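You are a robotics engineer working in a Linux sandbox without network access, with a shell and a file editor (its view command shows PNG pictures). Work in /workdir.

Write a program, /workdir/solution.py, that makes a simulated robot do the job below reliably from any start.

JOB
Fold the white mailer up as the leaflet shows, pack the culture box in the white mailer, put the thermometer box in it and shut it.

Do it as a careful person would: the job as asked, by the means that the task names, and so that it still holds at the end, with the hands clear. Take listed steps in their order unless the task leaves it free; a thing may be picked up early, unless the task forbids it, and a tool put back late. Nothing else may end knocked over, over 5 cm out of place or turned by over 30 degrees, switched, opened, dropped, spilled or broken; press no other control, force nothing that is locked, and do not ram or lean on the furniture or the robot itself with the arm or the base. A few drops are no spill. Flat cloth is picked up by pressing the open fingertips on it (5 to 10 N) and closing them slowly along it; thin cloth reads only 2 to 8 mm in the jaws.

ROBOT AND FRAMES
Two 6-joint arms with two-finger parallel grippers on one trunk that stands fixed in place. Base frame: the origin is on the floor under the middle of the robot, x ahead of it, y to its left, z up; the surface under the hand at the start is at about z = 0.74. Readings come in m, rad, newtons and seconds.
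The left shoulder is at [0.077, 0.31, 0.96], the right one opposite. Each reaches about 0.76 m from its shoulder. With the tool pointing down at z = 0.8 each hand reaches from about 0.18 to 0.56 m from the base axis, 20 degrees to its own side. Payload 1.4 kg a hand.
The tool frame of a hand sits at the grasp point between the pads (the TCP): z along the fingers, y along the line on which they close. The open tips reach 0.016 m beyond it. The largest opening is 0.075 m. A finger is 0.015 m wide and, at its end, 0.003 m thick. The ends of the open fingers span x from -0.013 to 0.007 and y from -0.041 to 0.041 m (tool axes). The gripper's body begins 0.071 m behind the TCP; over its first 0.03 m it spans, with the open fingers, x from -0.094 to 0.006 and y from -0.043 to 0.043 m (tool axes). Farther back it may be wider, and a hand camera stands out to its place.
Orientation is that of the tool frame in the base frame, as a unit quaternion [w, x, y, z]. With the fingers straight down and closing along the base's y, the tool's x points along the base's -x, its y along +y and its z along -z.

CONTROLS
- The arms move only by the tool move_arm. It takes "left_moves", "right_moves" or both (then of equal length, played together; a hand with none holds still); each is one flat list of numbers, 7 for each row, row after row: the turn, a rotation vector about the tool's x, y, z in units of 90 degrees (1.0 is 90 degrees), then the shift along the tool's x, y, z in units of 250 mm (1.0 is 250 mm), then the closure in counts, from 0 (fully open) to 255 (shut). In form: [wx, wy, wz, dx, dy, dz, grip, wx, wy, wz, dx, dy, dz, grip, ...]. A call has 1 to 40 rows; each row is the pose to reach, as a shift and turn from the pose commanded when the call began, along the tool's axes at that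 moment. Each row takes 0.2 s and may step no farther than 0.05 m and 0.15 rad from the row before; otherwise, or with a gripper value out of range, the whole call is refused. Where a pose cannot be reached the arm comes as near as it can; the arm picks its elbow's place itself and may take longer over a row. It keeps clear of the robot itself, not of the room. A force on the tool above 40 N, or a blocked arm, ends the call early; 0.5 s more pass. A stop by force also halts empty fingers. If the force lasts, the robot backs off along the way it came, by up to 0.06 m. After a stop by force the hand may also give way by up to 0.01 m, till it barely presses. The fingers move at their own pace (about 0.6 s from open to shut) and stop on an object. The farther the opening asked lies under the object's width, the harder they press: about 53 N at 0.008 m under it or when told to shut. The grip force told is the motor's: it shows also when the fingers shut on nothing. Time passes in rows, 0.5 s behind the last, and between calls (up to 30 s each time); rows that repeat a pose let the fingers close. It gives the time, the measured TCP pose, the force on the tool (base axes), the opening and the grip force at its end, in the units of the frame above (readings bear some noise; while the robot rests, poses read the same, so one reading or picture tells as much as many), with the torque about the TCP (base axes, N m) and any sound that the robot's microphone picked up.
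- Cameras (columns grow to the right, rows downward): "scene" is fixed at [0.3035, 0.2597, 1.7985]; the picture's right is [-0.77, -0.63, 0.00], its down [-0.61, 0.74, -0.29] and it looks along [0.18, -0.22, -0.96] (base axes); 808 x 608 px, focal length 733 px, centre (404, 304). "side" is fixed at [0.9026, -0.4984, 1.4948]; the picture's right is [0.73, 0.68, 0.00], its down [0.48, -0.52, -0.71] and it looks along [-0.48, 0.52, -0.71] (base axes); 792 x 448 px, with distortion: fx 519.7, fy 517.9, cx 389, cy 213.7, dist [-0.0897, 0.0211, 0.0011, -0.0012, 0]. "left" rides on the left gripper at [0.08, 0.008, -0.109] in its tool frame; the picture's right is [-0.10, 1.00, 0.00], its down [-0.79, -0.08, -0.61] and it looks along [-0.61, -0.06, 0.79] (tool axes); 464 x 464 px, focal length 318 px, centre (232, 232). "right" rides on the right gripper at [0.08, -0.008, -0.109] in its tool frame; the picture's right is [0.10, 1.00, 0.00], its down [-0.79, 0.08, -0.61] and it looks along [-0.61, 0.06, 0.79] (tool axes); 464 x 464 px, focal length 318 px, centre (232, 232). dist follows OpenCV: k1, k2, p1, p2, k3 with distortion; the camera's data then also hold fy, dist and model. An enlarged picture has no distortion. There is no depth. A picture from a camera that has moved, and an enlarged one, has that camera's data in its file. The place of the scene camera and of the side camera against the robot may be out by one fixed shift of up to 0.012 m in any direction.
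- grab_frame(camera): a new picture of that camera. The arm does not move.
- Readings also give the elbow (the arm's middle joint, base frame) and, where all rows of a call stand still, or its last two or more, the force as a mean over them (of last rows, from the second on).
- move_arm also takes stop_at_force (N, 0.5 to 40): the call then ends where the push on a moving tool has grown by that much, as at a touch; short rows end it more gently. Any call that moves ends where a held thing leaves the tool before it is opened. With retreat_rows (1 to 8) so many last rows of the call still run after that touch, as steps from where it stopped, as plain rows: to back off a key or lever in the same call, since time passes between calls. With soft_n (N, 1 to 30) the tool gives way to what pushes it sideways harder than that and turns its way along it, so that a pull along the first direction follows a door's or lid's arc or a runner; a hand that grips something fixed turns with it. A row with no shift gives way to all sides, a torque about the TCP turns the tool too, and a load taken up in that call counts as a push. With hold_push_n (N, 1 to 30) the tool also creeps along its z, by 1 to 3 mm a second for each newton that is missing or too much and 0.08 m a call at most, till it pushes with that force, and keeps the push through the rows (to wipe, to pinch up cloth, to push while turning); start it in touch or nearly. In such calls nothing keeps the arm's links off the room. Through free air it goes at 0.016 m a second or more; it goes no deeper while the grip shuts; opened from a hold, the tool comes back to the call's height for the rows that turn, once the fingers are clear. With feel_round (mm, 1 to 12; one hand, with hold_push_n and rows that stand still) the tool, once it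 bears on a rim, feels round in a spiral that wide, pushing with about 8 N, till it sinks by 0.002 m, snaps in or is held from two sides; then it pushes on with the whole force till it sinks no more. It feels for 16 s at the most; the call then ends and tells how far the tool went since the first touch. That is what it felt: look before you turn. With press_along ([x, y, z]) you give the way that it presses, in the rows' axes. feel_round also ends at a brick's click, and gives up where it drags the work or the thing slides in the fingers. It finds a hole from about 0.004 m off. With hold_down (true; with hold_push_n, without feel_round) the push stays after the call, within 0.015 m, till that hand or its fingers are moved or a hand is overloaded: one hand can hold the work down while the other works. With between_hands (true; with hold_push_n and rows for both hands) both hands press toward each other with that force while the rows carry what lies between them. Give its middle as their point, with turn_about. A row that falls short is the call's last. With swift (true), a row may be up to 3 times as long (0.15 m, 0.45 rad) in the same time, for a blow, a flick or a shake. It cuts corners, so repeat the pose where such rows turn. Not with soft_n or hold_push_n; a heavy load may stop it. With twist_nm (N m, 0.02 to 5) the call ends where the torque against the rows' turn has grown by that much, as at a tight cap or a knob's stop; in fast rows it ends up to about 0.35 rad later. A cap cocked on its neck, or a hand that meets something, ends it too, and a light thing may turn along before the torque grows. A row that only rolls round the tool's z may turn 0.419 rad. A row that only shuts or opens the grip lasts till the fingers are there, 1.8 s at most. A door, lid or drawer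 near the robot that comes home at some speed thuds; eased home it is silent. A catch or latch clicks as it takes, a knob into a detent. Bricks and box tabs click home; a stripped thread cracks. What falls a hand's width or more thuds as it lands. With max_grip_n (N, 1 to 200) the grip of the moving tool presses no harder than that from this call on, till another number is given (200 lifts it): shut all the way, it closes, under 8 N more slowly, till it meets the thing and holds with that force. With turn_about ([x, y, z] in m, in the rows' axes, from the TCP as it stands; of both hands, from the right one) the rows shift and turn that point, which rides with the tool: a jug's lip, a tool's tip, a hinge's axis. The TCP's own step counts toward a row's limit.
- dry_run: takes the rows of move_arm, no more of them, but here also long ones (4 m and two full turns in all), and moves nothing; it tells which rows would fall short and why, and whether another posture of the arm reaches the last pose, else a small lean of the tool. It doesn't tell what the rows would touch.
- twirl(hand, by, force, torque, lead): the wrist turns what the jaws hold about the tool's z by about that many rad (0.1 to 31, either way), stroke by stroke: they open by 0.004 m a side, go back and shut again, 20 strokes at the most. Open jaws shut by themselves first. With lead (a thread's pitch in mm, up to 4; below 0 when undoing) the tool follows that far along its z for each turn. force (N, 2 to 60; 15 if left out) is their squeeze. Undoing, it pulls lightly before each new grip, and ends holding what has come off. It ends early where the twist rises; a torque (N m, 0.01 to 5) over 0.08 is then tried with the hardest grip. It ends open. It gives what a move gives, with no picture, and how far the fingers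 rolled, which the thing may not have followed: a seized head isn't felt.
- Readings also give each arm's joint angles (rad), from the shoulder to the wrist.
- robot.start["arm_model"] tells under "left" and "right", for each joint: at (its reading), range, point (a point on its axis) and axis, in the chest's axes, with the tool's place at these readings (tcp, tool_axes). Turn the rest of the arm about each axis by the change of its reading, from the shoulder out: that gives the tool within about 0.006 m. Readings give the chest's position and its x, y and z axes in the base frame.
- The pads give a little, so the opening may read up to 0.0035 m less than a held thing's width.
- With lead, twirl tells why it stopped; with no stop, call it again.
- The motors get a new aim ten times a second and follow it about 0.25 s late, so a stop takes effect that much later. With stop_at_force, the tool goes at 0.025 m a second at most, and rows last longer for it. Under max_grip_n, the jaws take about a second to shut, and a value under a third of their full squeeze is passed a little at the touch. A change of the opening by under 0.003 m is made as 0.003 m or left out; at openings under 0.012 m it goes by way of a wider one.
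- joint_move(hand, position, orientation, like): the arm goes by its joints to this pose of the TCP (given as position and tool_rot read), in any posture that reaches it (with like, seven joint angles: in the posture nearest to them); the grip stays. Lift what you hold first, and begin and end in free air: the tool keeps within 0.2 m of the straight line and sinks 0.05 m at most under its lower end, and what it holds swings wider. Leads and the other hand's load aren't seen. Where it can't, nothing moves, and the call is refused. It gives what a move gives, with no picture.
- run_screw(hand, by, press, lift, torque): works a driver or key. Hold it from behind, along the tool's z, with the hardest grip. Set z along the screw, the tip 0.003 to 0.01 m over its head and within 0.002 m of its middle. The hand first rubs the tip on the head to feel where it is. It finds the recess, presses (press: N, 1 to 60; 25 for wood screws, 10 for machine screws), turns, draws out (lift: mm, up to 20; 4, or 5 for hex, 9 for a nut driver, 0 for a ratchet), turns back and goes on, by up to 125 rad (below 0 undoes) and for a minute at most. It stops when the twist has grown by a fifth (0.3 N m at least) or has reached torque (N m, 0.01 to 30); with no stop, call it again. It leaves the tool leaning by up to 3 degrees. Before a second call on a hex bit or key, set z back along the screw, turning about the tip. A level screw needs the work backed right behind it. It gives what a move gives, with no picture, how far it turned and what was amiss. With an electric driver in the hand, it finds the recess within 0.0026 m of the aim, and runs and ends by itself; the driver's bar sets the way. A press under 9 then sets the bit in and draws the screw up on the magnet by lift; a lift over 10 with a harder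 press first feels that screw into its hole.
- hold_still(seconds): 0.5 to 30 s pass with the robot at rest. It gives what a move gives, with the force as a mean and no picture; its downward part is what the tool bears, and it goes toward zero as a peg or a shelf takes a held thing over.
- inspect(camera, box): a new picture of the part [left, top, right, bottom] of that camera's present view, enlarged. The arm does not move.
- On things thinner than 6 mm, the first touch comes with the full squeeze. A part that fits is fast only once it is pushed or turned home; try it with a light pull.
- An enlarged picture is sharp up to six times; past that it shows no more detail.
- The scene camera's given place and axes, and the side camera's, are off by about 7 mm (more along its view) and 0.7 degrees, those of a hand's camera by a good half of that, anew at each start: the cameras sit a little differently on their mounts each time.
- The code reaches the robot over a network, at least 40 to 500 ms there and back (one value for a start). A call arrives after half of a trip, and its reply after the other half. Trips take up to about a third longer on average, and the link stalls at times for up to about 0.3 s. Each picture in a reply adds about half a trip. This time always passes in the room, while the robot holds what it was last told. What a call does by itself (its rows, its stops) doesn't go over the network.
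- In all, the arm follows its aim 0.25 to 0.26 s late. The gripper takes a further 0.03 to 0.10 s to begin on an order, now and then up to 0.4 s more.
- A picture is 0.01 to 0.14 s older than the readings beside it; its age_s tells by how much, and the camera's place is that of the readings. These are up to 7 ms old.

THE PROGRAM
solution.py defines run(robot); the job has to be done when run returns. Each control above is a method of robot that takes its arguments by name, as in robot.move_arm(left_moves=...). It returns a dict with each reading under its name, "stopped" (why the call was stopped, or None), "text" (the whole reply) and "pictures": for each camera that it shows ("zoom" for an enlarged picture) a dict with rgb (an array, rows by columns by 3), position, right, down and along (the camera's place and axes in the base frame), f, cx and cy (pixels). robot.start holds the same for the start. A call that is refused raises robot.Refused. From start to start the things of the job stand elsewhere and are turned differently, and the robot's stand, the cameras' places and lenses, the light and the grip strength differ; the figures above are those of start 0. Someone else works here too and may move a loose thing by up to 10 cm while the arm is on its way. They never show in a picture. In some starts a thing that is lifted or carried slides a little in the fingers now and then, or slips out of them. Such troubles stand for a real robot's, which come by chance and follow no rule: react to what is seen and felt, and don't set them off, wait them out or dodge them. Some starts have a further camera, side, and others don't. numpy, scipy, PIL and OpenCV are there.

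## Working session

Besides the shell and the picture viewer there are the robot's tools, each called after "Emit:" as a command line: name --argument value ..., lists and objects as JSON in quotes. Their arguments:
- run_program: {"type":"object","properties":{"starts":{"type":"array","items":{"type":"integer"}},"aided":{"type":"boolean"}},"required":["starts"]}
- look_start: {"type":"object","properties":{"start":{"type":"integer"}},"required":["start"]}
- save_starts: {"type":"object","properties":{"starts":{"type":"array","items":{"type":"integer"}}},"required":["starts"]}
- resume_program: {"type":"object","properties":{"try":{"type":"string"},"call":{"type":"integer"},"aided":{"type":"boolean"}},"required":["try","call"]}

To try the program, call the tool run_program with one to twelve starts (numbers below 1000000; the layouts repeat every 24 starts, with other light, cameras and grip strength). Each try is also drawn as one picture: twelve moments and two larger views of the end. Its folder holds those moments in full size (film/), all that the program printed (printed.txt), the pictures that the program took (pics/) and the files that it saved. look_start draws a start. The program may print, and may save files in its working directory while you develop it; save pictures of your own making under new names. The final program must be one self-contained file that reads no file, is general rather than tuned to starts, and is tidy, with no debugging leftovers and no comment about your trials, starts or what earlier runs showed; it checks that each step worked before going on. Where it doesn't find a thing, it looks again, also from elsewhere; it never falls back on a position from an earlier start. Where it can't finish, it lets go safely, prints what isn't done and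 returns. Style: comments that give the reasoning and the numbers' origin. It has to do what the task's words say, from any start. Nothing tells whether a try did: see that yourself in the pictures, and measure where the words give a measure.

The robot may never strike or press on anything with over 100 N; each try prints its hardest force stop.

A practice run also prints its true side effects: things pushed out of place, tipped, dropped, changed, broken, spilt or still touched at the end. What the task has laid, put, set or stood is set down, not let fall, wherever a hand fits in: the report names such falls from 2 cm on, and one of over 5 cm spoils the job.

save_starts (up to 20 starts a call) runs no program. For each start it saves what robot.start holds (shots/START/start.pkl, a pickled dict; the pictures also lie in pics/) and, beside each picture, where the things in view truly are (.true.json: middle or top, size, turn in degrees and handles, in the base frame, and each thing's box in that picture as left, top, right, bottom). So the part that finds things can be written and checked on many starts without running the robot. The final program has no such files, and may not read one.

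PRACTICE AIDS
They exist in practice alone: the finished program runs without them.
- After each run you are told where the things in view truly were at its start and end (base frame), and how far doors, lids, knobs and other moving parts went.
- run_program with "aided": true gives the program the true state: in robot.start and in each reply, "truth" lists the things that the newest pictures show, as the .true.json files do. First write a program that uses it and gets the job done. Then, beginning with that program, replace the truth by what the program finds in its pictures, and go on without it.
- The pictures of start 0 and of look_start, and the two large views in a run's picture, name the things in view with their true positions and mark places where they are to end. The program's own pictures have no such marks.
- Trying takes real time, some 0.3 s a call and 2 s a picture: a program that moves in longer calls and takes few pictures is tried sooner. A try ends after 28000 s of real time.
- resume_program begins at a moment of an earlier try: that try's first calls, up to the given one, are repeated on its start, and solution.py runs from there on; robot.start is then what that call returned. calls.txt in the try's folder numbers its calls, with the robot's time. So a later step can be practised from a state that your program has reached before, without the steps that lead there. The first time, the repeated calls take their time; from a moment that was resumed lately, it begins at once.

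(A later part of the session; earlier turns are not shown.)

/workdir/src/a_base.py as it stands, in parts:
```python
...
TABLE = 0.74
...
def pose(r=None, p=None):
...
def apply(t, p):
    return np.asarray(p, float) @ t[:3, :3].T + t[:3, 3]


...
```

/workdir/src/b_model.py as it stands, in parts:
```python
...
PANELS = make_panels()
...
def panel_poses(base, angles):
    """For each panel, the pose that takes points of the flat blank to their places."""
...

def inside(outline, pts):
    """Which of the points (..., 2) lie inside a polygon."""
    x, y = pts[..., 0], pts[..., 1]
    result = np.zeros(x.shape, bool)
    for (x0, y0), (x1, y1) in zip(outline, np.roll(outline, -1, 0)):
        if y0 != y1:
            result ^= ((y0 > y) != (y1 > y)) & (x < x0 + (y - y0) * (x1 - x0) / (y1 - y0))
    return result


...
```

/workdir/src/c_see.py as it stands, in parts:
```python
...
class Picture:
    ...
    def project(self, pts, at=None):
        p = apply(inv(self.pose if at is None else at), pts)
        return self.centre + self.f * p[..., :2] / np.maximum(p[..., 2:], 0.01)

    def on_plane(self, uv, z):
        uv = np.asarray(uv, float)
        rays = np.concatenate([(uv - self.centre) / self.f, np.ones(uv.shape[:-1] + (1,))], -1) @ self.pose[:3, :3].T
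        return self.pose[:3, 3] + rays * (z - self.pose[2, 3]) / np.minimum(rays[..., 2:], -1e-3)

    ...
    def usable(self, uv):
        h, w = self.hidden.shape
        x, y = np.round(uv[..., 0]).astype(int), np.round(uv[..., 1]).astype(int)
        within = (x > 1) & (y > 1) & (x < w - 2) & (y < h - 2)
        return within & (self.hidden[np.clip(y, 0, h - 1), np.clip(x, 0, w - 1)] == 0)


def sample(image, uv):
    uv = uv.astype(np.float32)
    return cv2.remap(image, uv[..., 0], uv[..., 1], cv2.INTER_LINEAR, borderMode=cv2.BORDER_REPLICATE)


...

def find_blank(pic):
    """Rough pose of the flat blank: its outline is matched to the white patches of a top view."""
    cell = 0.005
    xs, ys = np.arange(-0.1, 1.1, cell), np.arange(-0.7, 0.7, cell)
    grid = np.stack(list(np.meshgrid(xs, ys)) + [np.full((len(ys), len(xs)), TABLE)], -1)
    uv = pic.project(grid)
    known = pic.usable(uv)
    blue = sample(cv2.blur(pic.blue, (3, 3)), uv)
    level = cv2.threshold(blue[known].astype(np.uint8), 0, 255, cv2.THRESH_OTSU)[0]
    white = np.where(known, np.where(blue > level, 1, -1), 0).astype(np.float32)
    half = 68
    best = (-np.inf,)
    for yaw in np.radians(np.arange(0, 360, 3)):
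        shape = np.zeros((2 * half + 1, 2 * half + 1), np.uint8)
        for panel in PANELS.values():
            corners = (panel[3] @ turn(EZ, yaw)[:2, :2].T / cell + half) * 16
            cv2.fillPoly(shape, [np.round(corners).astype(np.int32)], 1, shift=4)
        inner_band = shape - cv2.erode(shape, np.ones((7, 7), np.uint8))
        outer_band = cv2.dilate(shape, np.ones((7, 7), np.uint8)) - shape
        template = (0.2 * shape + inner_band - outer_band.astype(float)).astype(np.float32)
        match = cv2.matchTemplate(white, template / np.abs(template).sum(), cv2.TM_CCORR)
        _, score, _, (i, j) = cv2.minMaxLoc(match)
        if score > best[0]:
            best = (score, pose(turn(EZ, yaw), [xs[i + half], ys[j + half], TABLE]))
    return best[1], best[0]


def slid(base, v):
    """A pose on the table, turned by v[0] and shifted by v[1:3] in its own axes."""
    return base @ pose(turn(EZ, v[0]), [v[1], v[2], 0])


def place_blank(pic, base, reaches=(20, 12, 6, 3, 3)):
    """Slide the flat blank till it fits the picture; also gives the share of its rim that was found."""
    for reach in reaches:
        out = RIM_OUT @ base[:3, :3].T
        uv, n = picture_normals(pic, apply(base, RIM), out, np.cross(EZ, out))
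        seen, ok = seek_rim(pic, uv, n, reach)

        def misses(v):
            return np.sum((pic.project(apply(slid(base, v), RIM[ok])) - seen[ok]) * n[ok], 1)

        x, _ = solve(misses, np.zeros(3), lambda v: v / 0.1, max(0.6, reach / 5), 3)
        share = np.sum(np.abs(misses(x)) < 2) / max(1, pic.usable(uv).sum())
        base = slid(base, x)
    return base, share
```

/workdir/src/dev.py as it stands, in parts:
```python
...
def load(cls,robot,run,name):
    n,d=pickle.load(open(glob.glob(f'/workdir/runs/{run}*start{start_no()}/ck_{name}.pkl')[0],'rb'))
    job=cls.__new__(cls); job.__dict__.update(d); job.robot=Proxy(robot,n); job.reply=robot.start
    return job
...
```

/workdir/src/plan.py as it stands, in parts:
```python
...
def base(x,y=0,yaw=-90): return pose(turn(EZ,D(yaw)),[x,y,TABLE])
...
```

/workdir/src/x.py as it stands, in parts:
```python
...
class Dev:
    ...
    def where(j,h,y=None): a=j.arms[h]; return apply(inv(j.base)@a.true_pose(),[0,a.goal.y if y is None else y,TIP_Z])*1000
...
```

```bash
cd /workdir/src; cat plan.py clear.py; cat /tmp/l1.py; cat /tmp/p15.py
```

```text
"""dev: search hand orientations for the most room (mailer frame, mm)"""
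from x import *
J=offline('022','survey')
for a in J.arms.values(): a.errors=Arm.MEAN.copy(); a.errors[18:]=0
def base(x,y=0,yaw=-90): return pose(turn(EZ,D(yaw)),[x,y,TABLE])
def orient(lean,bearing,roll,s=1):
    """hand leaning by lean towards bearing (0 own side, 90 front); camera from the front (0) round to the middle (90)"""
    b=D(bearing)
    return turn([np.sin(b),s*np.cos(b),0],D(lean))@turn(EZ,-s*D(roll))@frame(-EZ,-EY)
def tool(B,p,r,gap=0,finger=0): return B@pose(r,np.array(p,float)/1000-r@[0,finger*.522*gap,TIP_Z])
def ang(**k):
    m={'f':'front','b':'back','l':'lid','k':'tuck'}; n={'fe':'front ear','be':'back ear','o':'outer','t':'top','i':'inner','w':'wing'}; out={}
    for key,v in k.items():
        if key in m: out[m[key]]=D(v)
        else:
            for s in ([1] if key[-1]=='R' else [-1] if key[-1]=='L' else [1,-1]): out[n[key.rstrip('RL')],s]=D(v)
    return out
def room(t,gap,B,A,skip=(),free=0.0):
    """least distance to the panels, leaving out the last 'free' m of the fingers for the panels in skip"""
    pts,idx,_=clear.shape(round(gap*1000)); w=apply(t,pts); best=(9,'','')
    for n,P in panel_poses(B,A).items():
        q=apply(inv(P),w); H=clear.HULL[n]; d2=(q[:,:2]@H[:,:2].T+H[:,2]).max(1); dz=np.abs(q[:,2]-0.0015)-0.0015
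        d=np.where((d2>0)&(dz>0),np.hypot(d2,dz),np.maximum(d2,dz))
        if n in skip or abs(P[2,2])>.999 and P[2,3]<TABLE+.001: d=np.where(d>0,d*np.maximum(1,free/(.004+.25*(TIP_Z-pts[:,2]))),d) if n in skip else d+np.maximum(0,free-0.3*(TIP_Z-pts[:,2]))
        i=d.argmin(); best=min(best,(d[i],clear.nm(n),clear.PN[idx[i]]))
        if not(abs(P[2,2])>.999 and P[2,3]<TABLE+.001):
            d=clear.to_hand(apply(P,clear.RIMS[n]),t,gap)
            if n in skip: d=np.where(d>0,d*3+.005,d)
            i,k=np.unravel_index(d.argmin(),d.shape); best=min(best,(d[i,k],clear.nm(n),clear.PN[k]))
    return best
def score(s,p,o,states,gap=0,finger=0,others=(),skip=(),xs=(.335,.40),floor=-9,cap=.025):
    h='right' if s>0 else 'left'; arm=J.arms[h]; r=orient(*o,s); res=[]
    for x in xs:
        m=arm.motor_angles(tool(base(x),p,r,gap,finger))[1]; res.append(((m-.08)*.1,f'reach{x}'))
    if min(res)[0]<floor: return min(res)
    B=base(xs[0]); t=tool(B,p,r,gap,finger)
    pts=clear.shape(round(gap*1000))[0]; res.append(((apply(t,pts)[:,2]-TABLE+np.maximum(0,.03-.3*(TIP_Z-pts[:,2]))).min(),'table'))
    if min(res)[0]<floor: return min(res)
    c=clear.trunk(arm,t,gap); res.append((c[0],f'trunk{c[1:]}'))
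    for A in states:
        if min(res)[0]<floor: return min(res)
        c=room(t,gap,B,A,skip,.03); res.append((c[0],f'{c[1:]}'))
    for (p2,o2,g2,f2) in others:
        for x in xs:
            if min(res)[0]<floor: return min(res)
            B=base(x); c=clear.hands(arm,tool(B,p,r,gap,finger),gap,J.arms['left' if s>0 else 'right'],tool(B,p2,orient(*o2,-s),g2,f2),g2); res.append((c[0],f'hands{c[1:]}'))
    return min(res)
def search(s,p,states,leans=range(10,81,10),fwds=range(-60,121,15),rolls=range(-150,181,30),top=6,**k):
    out=[]
    for o in [(a,b,c) for a in leans for b in fwds for c in rolls]:
        floor=sorted(v[0] for v in out)[-top] if len(out)>=top else -.02
        v=score(s,p,o,states,floor=floor,**k)
        if v[0]>=floor: out.append((v[0],o,v[1]))
    for v in sorted(out,reverse=True)[:top]: print(f'  {v[0]*1000:.0f}',v[1],v[2])

def behind(name,A,p): return apply(panel_poses(np.eye(4),A)[name],np.array(p)/1000)*1000

def chain(s,keys,leans,fwds,rolls,w=.00006,cap=.015,**k):
    """best sequence of orientations: keys = [(tip, states, kwargs)]"""
    O=[(a,b,c) for a in leans for b in fwds for c in rolls]; R=np.array([orient(*o,s) for o in O])
    dist=np.degrees(np.arccos(np.clip((np.einsum('aij,bij->ab',R,R)-1)/2,-1,1)))
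    cost=np.zeros(len(O)); back=[]; S=[]
    for p,states,kw in keys:
        sc=[score(s,p,o,states,floor=-.004,**{**k,**kw}) for o in O]; S.append(sc)
        c=np.array([(cap-min(cap,v[0]))**2/cap*(1 if v[0]>0 else 5) for v in sc])
        m=cost[:,None]+w*dist**2/20; back.append(m.argmin(0)); cost=m.min(0)+c
    i=cost.argmin(); out=[]
    for n in range(len(keys)-1,-1,-1): out.append((keys[n][0],O[i],S[n][i])); i=back[n][i]
    for p,o,v in out[::-1]: print('  ',np.round(p),o,f'{v[0]*1000:.0f}',v[1])

def terms(s,p,o,states,gap=0,finger=0,others=(),skip=(),xs=(.34,.39),back=0,under=.004):
    """{what: (clearance, wanted)}"""
    h='right' if s>0 else 'left'; arm=J.arms[h]; r=orient(*o,s); res={}
    res['reach']=(.1*min(arm.motor_angles(tool(base(x),p,r,gap,finger)@pose(None,[0,0,-b]))[1] for x in xs for b in {0,back}),.022)
    B=base(xs[0]); t=tool(B,p,r,gap,finger); pts,idx,_=clear.shape(round(gap*1000)); w=apply(t,pts)
    res['table']=((w[:,2]-TABLE-.003+np.maximum(0,.02-.25*(TIP_Z-pts[:,2]))).min(),.012)
    res['trunk']=(clear.trunk(arm,t,gap)[0],.014)
    for A in states:
        for n,P in panel_poses(B,A).items():
            if abs(P[2,2])>.999 and P[2,3]<TABLE+.001: continue
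            q=apply(inv(P),w); H=clear.HULL[n]; d2=(q[:,:2]@H[:,:2].T+H[:,2]).max(1); dz=np.abs(q[:,2]-0.0015)-0.0015
            d=np.where((d2>0)&(dz>0),np.hypot(d2,dz),np.maximum(d2,dz))
            if d.min()>.03: continue
            e=clear.to_hand(apply(P,clear.RIMS[n]),t,gap)
            if n in skip: v=(min(3*d[pts[:,2]<TIP_Z-.006].min()-.003,e[:,[0,4]].min()+.002,e[:,[1,2,5,6]].min(),e[:,[3,7,8,9,10,11,12]].min()-.006),under)
            else: v=(min((d+np.maximum(0,.007-.15*(TIP_Z-pts[:,2]))).min(),(e+np.array([.005,.002,0,0]*2+[0]*5)).min()),.012)
            res[clear.nm(n)]=min(v,res.get(clear.nm(n),v))
    for A in states:
        for x in xs:
            c=min(clear.links(arm,tool(base(x),p,r,gap,finger),base(x),A).values()); res['links']=min((c[0],.015),res.get('links',(9,)))
    for (p2,o2,g2,f2) in others:
        for x in xs:
            B=base(x); c=clear.hands(arm,tool(B,p,r,gap,finger),gap,J.arms['left' if s>0 else 'right'],tool(B,p2,orient(*o2,-s),g2,f2),g2); res['hands']=min((c[0],.02),res.get('hands',(9,)))
    return res
def show(T): return ' '.join(f'{k}={v[0]*1000:.0f}' for k,v in sorted(T.items(),key=lambda kv:kv[1][0]-kv[1][1]) if v[0]<v[1])
def pen(T): return sum(max(0,w-v)**2/.012 for v,w in T.values())
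def tune(s,keys,w=.00004,rounds=5,seed=0,**k):
    """keys = [(tip, posture, states, kwargs)]: local search of the postures"""
    rng=np.random.default_rng(seed); O=[np.array(key[1],float) for key in keys]
    def sc(i,o): return terms(s,keys[i][0],o,keys[i][2],**{**k,**keys[i][3]})
    def d2(a,b): return np.degrees(apart(pose(orient(*a,s)),pose(orient(*b,s)))[1])**2*w/20
    def cost(i,o): return pen(sc(i,o))+sum(d2(o,O[m]) for m in (i-1,i+1) if 0<=m<len(O))
    for r in range(rounds):
        for i in range(len(O)):
            c=cost(i,O[i])
            for _ in range(25):
                o=np.round(O[i]+rng.normal(size=3)*[6,12,16]*.75**r*rng.choice([.5,1,2])); n=cost(i,o)
                if n<c: c,O[i]=n,o
    for i,o in enumerate(O): print('  ',np.round(keys[i][0]),tuple(int(x) for x in o),show(sc(i,o)))
def best(s,p,states,leans=range(0,81,10),fwds=range(-90,136,22),rolls=range(-150,91,30),top=6,**k):
    out=[]
    for o in [(a,b,c) for a in leans for b in (fwds if a else [0]) for c in rolls]:
        if J.arms['right' if s>0 else 'left'].motor_angles(tool(base(.365),p,orient(*o,s),k.get('gap',0),k.get('finger',0)))[1]<.1: continue
        T=terms(s,p,o,states,**k); out.append((pen(T),o,show(T)))
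    for v in sorted(out)[:top]: print('  ',v[1],v[2])
"""dev: clearances between hands, arms, mailer panels, table (metres)"""
from d_rig import *
from scipy.spatial import ConvexHull
import functools
def _edges(p,step):
    h=ConvexHull(p); pts=[p]
    es={tuple(sorted((a,b))) for s in h.simplices for a,b in ((s[0],s[1]),(s[1],s[2]),(s[0],s[2]))}
    for a,b in es:
        n=int(np.linalg.norm(p[a]-p[b])/step)
        if n: pts.append(p[a]+(p[b]-p[a])*(np.arange(1,n+1)/(n+1))[:,None])
    return np.concatenate(pts),np.unique(h.equations.round(6),axis=0)
@functools.lru_cache(None)
def shape(mm):
    parts=hand_parts(mm/1000*1.044); out=[_edges(p,0.003 if i in(0,4) else 0.006 if i<8 else 0.012) for i,p in enumerate(parts)]
    pts=np.concatenate([o[0] for o in out]); idx=np.concatenate([[i]*len(o[0]) for i,o in enumerate(out)])
    n=max(len(o[1]) for o in out); pl=np.array([np.concatenate([o[1]]+[o[1][:1]]*(n-len(o[1]))) for o in out])
    return pts,idx,pl
PN=['f+tip','f+1','f+2','f+3','f-tip','f-1','f-2','f-3','rail','cyl','j5','stalk','cam']
def to_hand(pts,t,opening):
    pl=shape(round(opening*1000))[2]; q=apply(inv(t),pts)
    d=(q@pl.reshape(-1,4)[:,:3].T+pl.reshape(-1,4)[:,3]).reshape(len(q),*pl.shape[:2]).max(2)
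    return d  # points x parts
from scipy.optimize import nnls
LB={'fore':(2,(.10,.325),(-.04,.04),(1.25,1.318)),'j4':(3,(.29,.365),(-.04,.04),(1.245,1.318)),'j5':(3,(.35,.413),(-.035,.035),(1.175,1.252)),'grip':(4,(.295,.355),(-.03,.03),(1.13,1.245))}
def pieces(arm,t,opening):
    h=arm.hand; q=arm.motor_angles(t)[0]+arm.errors[:6]; points,axes=LINES[h]; T=arm.foot(arm.errors); F=[]
    for i in range(5): T=T@about(points[i],axes[i],q[i]-Q_REF[i]); F.append(T@pose(None,[0,.3*SIDE[h],0]))
    d={n:apply(F[v[0]],box_corners(*v[1:])) for n,v in LB.items()}
    d.update({n:apply(t,p) for n,p in zip(PN,hand_parts(opening*1.044)) if n!='j5'}); return d
def cdist(P,Q):
    M=(P[:,None]-Q[None]).reshape(-1,3); w,_=nnls(np.vstack([M.T,np.full(len(M),10.)]),[0,0,0,10.]); return np.linalg.norm(M.T@w)
def between(pa,pb,cap=0.06):
    na,nb=list(pa),list(pb); A,B=np.array([pa[n] for n in na]),np.array([pb[n] for n in nb])
    ca,cb=A.mean(1),B.mean(1); u=cb[None]-ca[:,None]; u/=np.linalg.norm(u,axis=2,keepdims=True)
    low=np.einsum('jpk,ijk->ijp',B,u).min(2)-np.einsum('ipk,ijk->ijp',A,u).max(2)
    best=(cap,'','')
    for k in np.argsort(low,None):
        i,j=divmod(k,len(nb))
        if low[i,j]-0.008>=best[0] or best[0]<=1e-5: break
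        d=cdist(A[i],B[j])-(0.008 if na[i] in LB or nb[j] in LB else 0)
        best=min(best,(d,na[i],nb[j]))
    return best
def hands(a,ta,oa,b,tb,ob): return between(pieces(a,ta,oa),pieces(b,tb,ob))
def trunk(arm,t,opening):
    """clearance to the shoulder plate (x<0.135, z .82...90) and to the own upper arm"""
    P=pieces(arm,t,opening); P.pop('fore'); h=arm.hand
    q=arm.motor_angles(t)[0]; points,axes=LINES[h]; T=about(points[0],axes[0],q[0])@about(points[1],axes[1],q[1])@pose(None,[0,.3*SIDE[h],0])
    return between(P,{'plate':box_corners((-.2,.135),(-.45,.45),(.81,.905)),'upper':apply(T,box_corners((.045,.115),(-.04,.04),(.92,1.2)))})
def _hull(o):
    return ConvexHull(o).equations
HULL={n:_hull(p[3]) for n,p in PANELS.items()}
RIMS={n:np.c_[along_outline(p[3],0.003)[0],np.full(len(along_outline(p[3],0.003)[0]),0.0015)] if n[0]!='top' else np.array([[np.sign(n[1])*.1696,y,.0015] for y in np.linspace(-.058,.058,30)]) for n,p in PANELS.items()}
def mailer(t,opening,base,angles,notips=False):
    """{panel:(distance,part)}"""
    pts,idx,_=shape(round(opening*1000)); w=apply(t,pts); out={}
    for n,P in panel_poses(base,angles).items():
        q=apply(inv(P),w); d2=(q[:,:2]@HULL[n][:,:2].T+HULL[n][:,2]).max(1); dz=np.abs(q[:,2]-0.0015)-0.0015
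        d=np.where((d2>0)&(dz>0),np.hypot(d2,dz),np.maximum(d2,dz))
        flat=P[2,2]>.999 and P[2,3]<TABLE+.001
        if notips and flat: continue
        i=d.argmin(); out[n]=(d[i],PN[idx[i]])
        if notips and d[i]<.01:
            d=to_hand(apply(P,RIMS[n]),t,opening); i,k=np.unravel_index(d.argmin(),d.shape); out[n]=min(out[n],(d[i,k],PN[k]))
    if notips:
        d=w[:,2]-TABLE+np.where(pts[:,2]>-.005,.01,0); i=d.argmin(); out['table']=(d[i],PN[idx[i]])
    return out
def nm(n): return n if isinstance(n,str) else n[0]+'+-'[n[1]<0]
def near(t,opening,base,angles,lim=0.006):
    return ' '.join(f"{nm(n)}:{d*1000:.0f}({p})" for n,(d,p) in mailer(t,opening,base,angles).items() if d<lim)

def _faces(n):
    o=PANELS[n][3]; g=np.stack(np.meshgrid(np.arange(o[:,0].min(),o[:,0].max(),.012),np.arange(o[:,1].min(),o[:,1].max(),.012)),-1).reshape(-1,2); g=g[inside(o,g)]
    return np.concatenate([RIMS[n][::2],np.c_[g,np.full(len(g),.0015)]])
FACES={n:_faces(n) for n in PANELS}
def links(arm,t,base,angles):
    """{panel:(distance,link)} for the arm's links"""
    h=arm.hand; q=arm.motor_angles(t)[0]+arm.errors[:6]; points,axes=LINES[h]; T=arm.foot(arm.errors); F=[]
    for i in range(5): T=T@about(points[i],axes[i],q[i]-Q_REF[i]); F.append(inv(T@pose(None,[0,.3*SIDE[h],0])))
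    out={}
    for n,P in panel_poses(base,angles).items():
        if n not in('lid','tuck') and n[0] not in('wing','inner'): continue
        for l,v in LB.items():
            p=apply(F[v[0]]@P,FACES[n]); B=np.array(v[1:]); e=np.maximum(B[:,0]-p,p-B[:,1])
            d=(np.linalg.norm(np.maximum(e,0),axis=1)+np.minimum(e.max(1),0)).min(); out[n]=min(out.get(n,(9,)),(d,l))
    return out
import sys; sys.path.insert(0,'/workdir/src')
from x import *
import glob,time
for f in sorted(sum([glob.glob(f'/workdir/runs/{r}*/look_*.pkl') for r in sys.argv[1:]],[])):
    label,pics,b0,A0,searches,TA=pickle.load(open(f,'rb')); pics=[dev.unpack(p) for p in pics]
    t0=time.time()
    A=dict(A0); give={k:(.1 if abs(v)>.05 else .01) for k,v in A.items()}
    for k in ('lid','tuck',('wing',-1)):
        if abs(A[k])<.5: A[k]=0; give[k]=.01
    if A['wing',1]<.6 and A['back']>.3: A['wing',1]=D(19); give['wing',1]=.02
    for s in (1,-1):
        if A['outer',s]>1.4 and not 'run' in label and '058' not in f:
            for k,v in ((('outer',s),90),(('top',s),80),(('inner',s),99),(('front ear',s),90),(('back ear',s),90)): A[k]=D(v); give[k]=.01
    for c in searches: give[c[0]]=.12
    sh=fit_shape(pics,b0,A,give,(20,12,6,3,3))
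    for c in searches: sh=sh.searched(give,*c)
    d=inv(b0)@sh.base
    print(f[14:25],label,f'| {sh.share():.2f} moved {d[0,3]*1000:.0f},{d[1,3]*1000:.0f},{np.degrees(d[1,0]):.1f}',' '.join(short(k)+f'={np.degrees(v):.0f}'+(f'({np.degrees(TA[k]):.0f}!)' if abs(TA.get(k,v)-v)>D(3) else '') for k,v in sh.angles.items() if give[k]>.05 or abs(TA.get(k,v)-v)>D(3)),f'{time.time()-t0:.1f}s')
import sys; sys.path.insert(0,'/workdir/src')
from plan import *
for x in (.345,.40):
    j=fake(x,f=88,b=84,fe=-40,be=-15,wR=19); j.fold_ears(1); j.fold_ears(-1); print(j.rows)
```

View /workdir/start0/pics/000_scene.png

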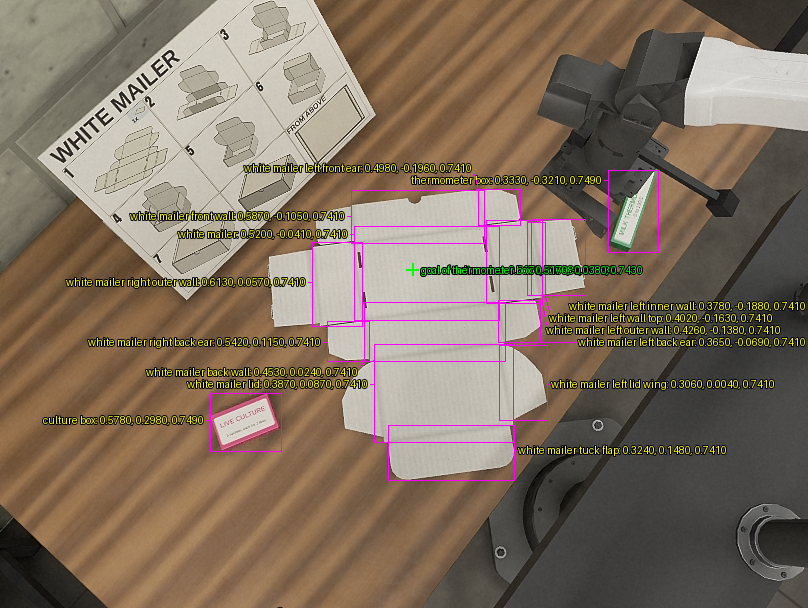

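```bash
cd /workdir/src && cp -r /workdir/src /workdir/src_bak060 && python - <<'EOF'
import re
# ---- c_see: general finder
s=open('c_see.py').read()
a=s.index('def find_blank(pic):'); b=s.index('def slid(base, v):')
s=s[:a]+s[b:]
s=s.replace('''def place_blank(pic, base''','''def top_view(cell):
    """A grid of points on the plane of the table, rows along y and columns along x."""
    xs, ys = np.meshgrid(np.arange(-0.1, 1.1, cell), np.arange(-0.7, 0.7, cell))
    return np.stack([xs, ys, np.full(xs.shape, TABLE)], -1)


def find_mailer(pic, base, angles, most):
    """Rough pose of the mailer, anywhere and turned from base by most degrees at most:
    its outline is matched to the white patches of a top view."""
    cell, half = 0.005, 68
    grid = top_view(cell)
    uv = pic.project(grid)
    known = pic.usable(uv)
    blue = sample(cv2.blur(pic.blue, (3, 3)), uv)
    level = cv2.threshold(blue[known].astype(np.uint8), 0, 255, cv2.THRESH_OTSU)[0]
    white = np.where(known, np.where(blue > level, 1, -1), 0).astype(np.float32)
    best = (-np.inf,)
    for yaw in np.radians(np.arange(-most, most, 3)):
        turned = slid(base, [yaw, 0, 0])
        shape = np.zeros((2 * half + 1, 2 * half + 1), np.uint8)
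        for corners in panel_corners(turned, angles):
            seen = pic.on_plane(pic.project(corners), TABLE) - base[:3, 3]
            cv2.fillPoly(shape, [np.round(16 * (seen[:, :2] / cell + half)).astype(np.int32)], 1, shift=4)
        inner_band = shape - cv2.erode(shape, np.ones((7, 7), np.uint8))
        outer_band = cv2.dilate(shape, np.ones((7, 7), np.uint8)) - shape
        template = (0.2 * shape + inner_band - outer_band.astype(float)).astype(np.float32)
        match = cv2.matchTemplate(white, template / np.abs(template).sum(), cv2.TM_CCORR)
        _, score, _, (i, j) = cv2.minMaxLoc(match)
        if score > best[0]:
            best = (score, pose(turned[:3, :3], grid[j + half, i + half]))
    return best[1]


def place_blank(pic, base''')
open('c_see.py','w').write(s)
s=open('b_model.py').read()
s=s.replace('''def inside(outline, pts):''','''def panel_corners(base, angles):
    return [apply(t, np.pad(PANELS[name][3], ((0, 0), (0, 1)))) for name, t in panel_poses(base, angles).items()]


def inside(outline, pts):''')
open('b_model.py','w').write(s)
EOF
cat t_blank.py t_util.py; python - <<'EOF'
import json
d=json.load(open('/workdir/shots/0/pics/000_scene.true.json')) if __import__('os').path.exists('/workdir/shots/0/pics/000_scene.true.json') else None
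import os; print(os.listdir('/workdir/shots/0'),os.listdir('/workdir/shots/0/pics'))
for t in d['things']:
    if 'mailer ' not in t['name']: print(t)
EOF
```

```text
from d_rig import *
import pickle, json, time
for s in range(24):
    st=pickle.load(open(f'/workdir/shots/{s}/start.pkl','rb'))
    class R: start=st
    g=Rig(R); pic=Picture(st['pictures']['scene'])
    for h in HANDS: pic.hide(g.body(h),6)
    t=time.time(); b,sc=find_blank(pic); b,sh=place_blank(pic,b)
    m=[t for c in ['scene','side'] for t in json.load(open(f'/workdir/shots/{s}/pics/000_{c}.true.json'))['things'] if t['name']=='white mailer'][0]
    print(s,round(sc,2),round(sh,2),((b[:2,3]-m['centre'][:2])*1000).round(0),np.degrees(wrap(np.arctan2(b[1,0],b[0,0])-np.radians(m['yaw']))).round(1),round(time.time()-t,1),end=' | ' if s%3<2 else '\n')
from a_base import *
def grav(h,q):
    T,P,A=forward(h,q)
    ms=[(1.4,(P[1]+P[2])/2,1),(1.0,(P[2]+P[3])/2,2),(0.45,(P[3]+P[4])/2,3),(0.4,P[5],4),(0.6,apply(T,[-.044,0,-.09]),5)]
    return np.array([sum(m*np.cross(c-P[i],[0,0,-9.81])@A[i] for m,c,k in ms if k>=i) for i in range(6)])
['start.pkl', 'pics'] ['000_scene.png', '000_left.json', '000_left.png', '000_side.true.json', '000_scene.json', '000_scene.true.json', '000_right.true.json', '000_right.png', '000_left.true.json', '000_side.json', '000_right.json', '000_side.png']
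{'name': 'white mailer', 'centre': [0.52, -0.041, 0.741], 'size': [0.206, 0.123, 0.003], 'yaw': 46.0, 'tilt': 0, 'foot_top_z': [0.74, 0.743], 'box': [354, 226, 499, 320]}
{'name': 'culture box', 'centre': [0.578, 0.298, 0.749], 'size': [0.085, 0.052, 0.018], 'yaw': -119.0, 'tilt': 0, 'foot_top_z': [0.74, 0.758], 'box': [210, 393, 281, 451]}
{'name': 'thermometer box', 'centre': [0.333, -0.321, 0.749], 'size': [0.14, 0.032, 0.018], 'yaw': -74.0, 'tilt': 0, 'foot_top_z': [0.74, 0.758], 'box': [608, 170, 658, 252]}
```

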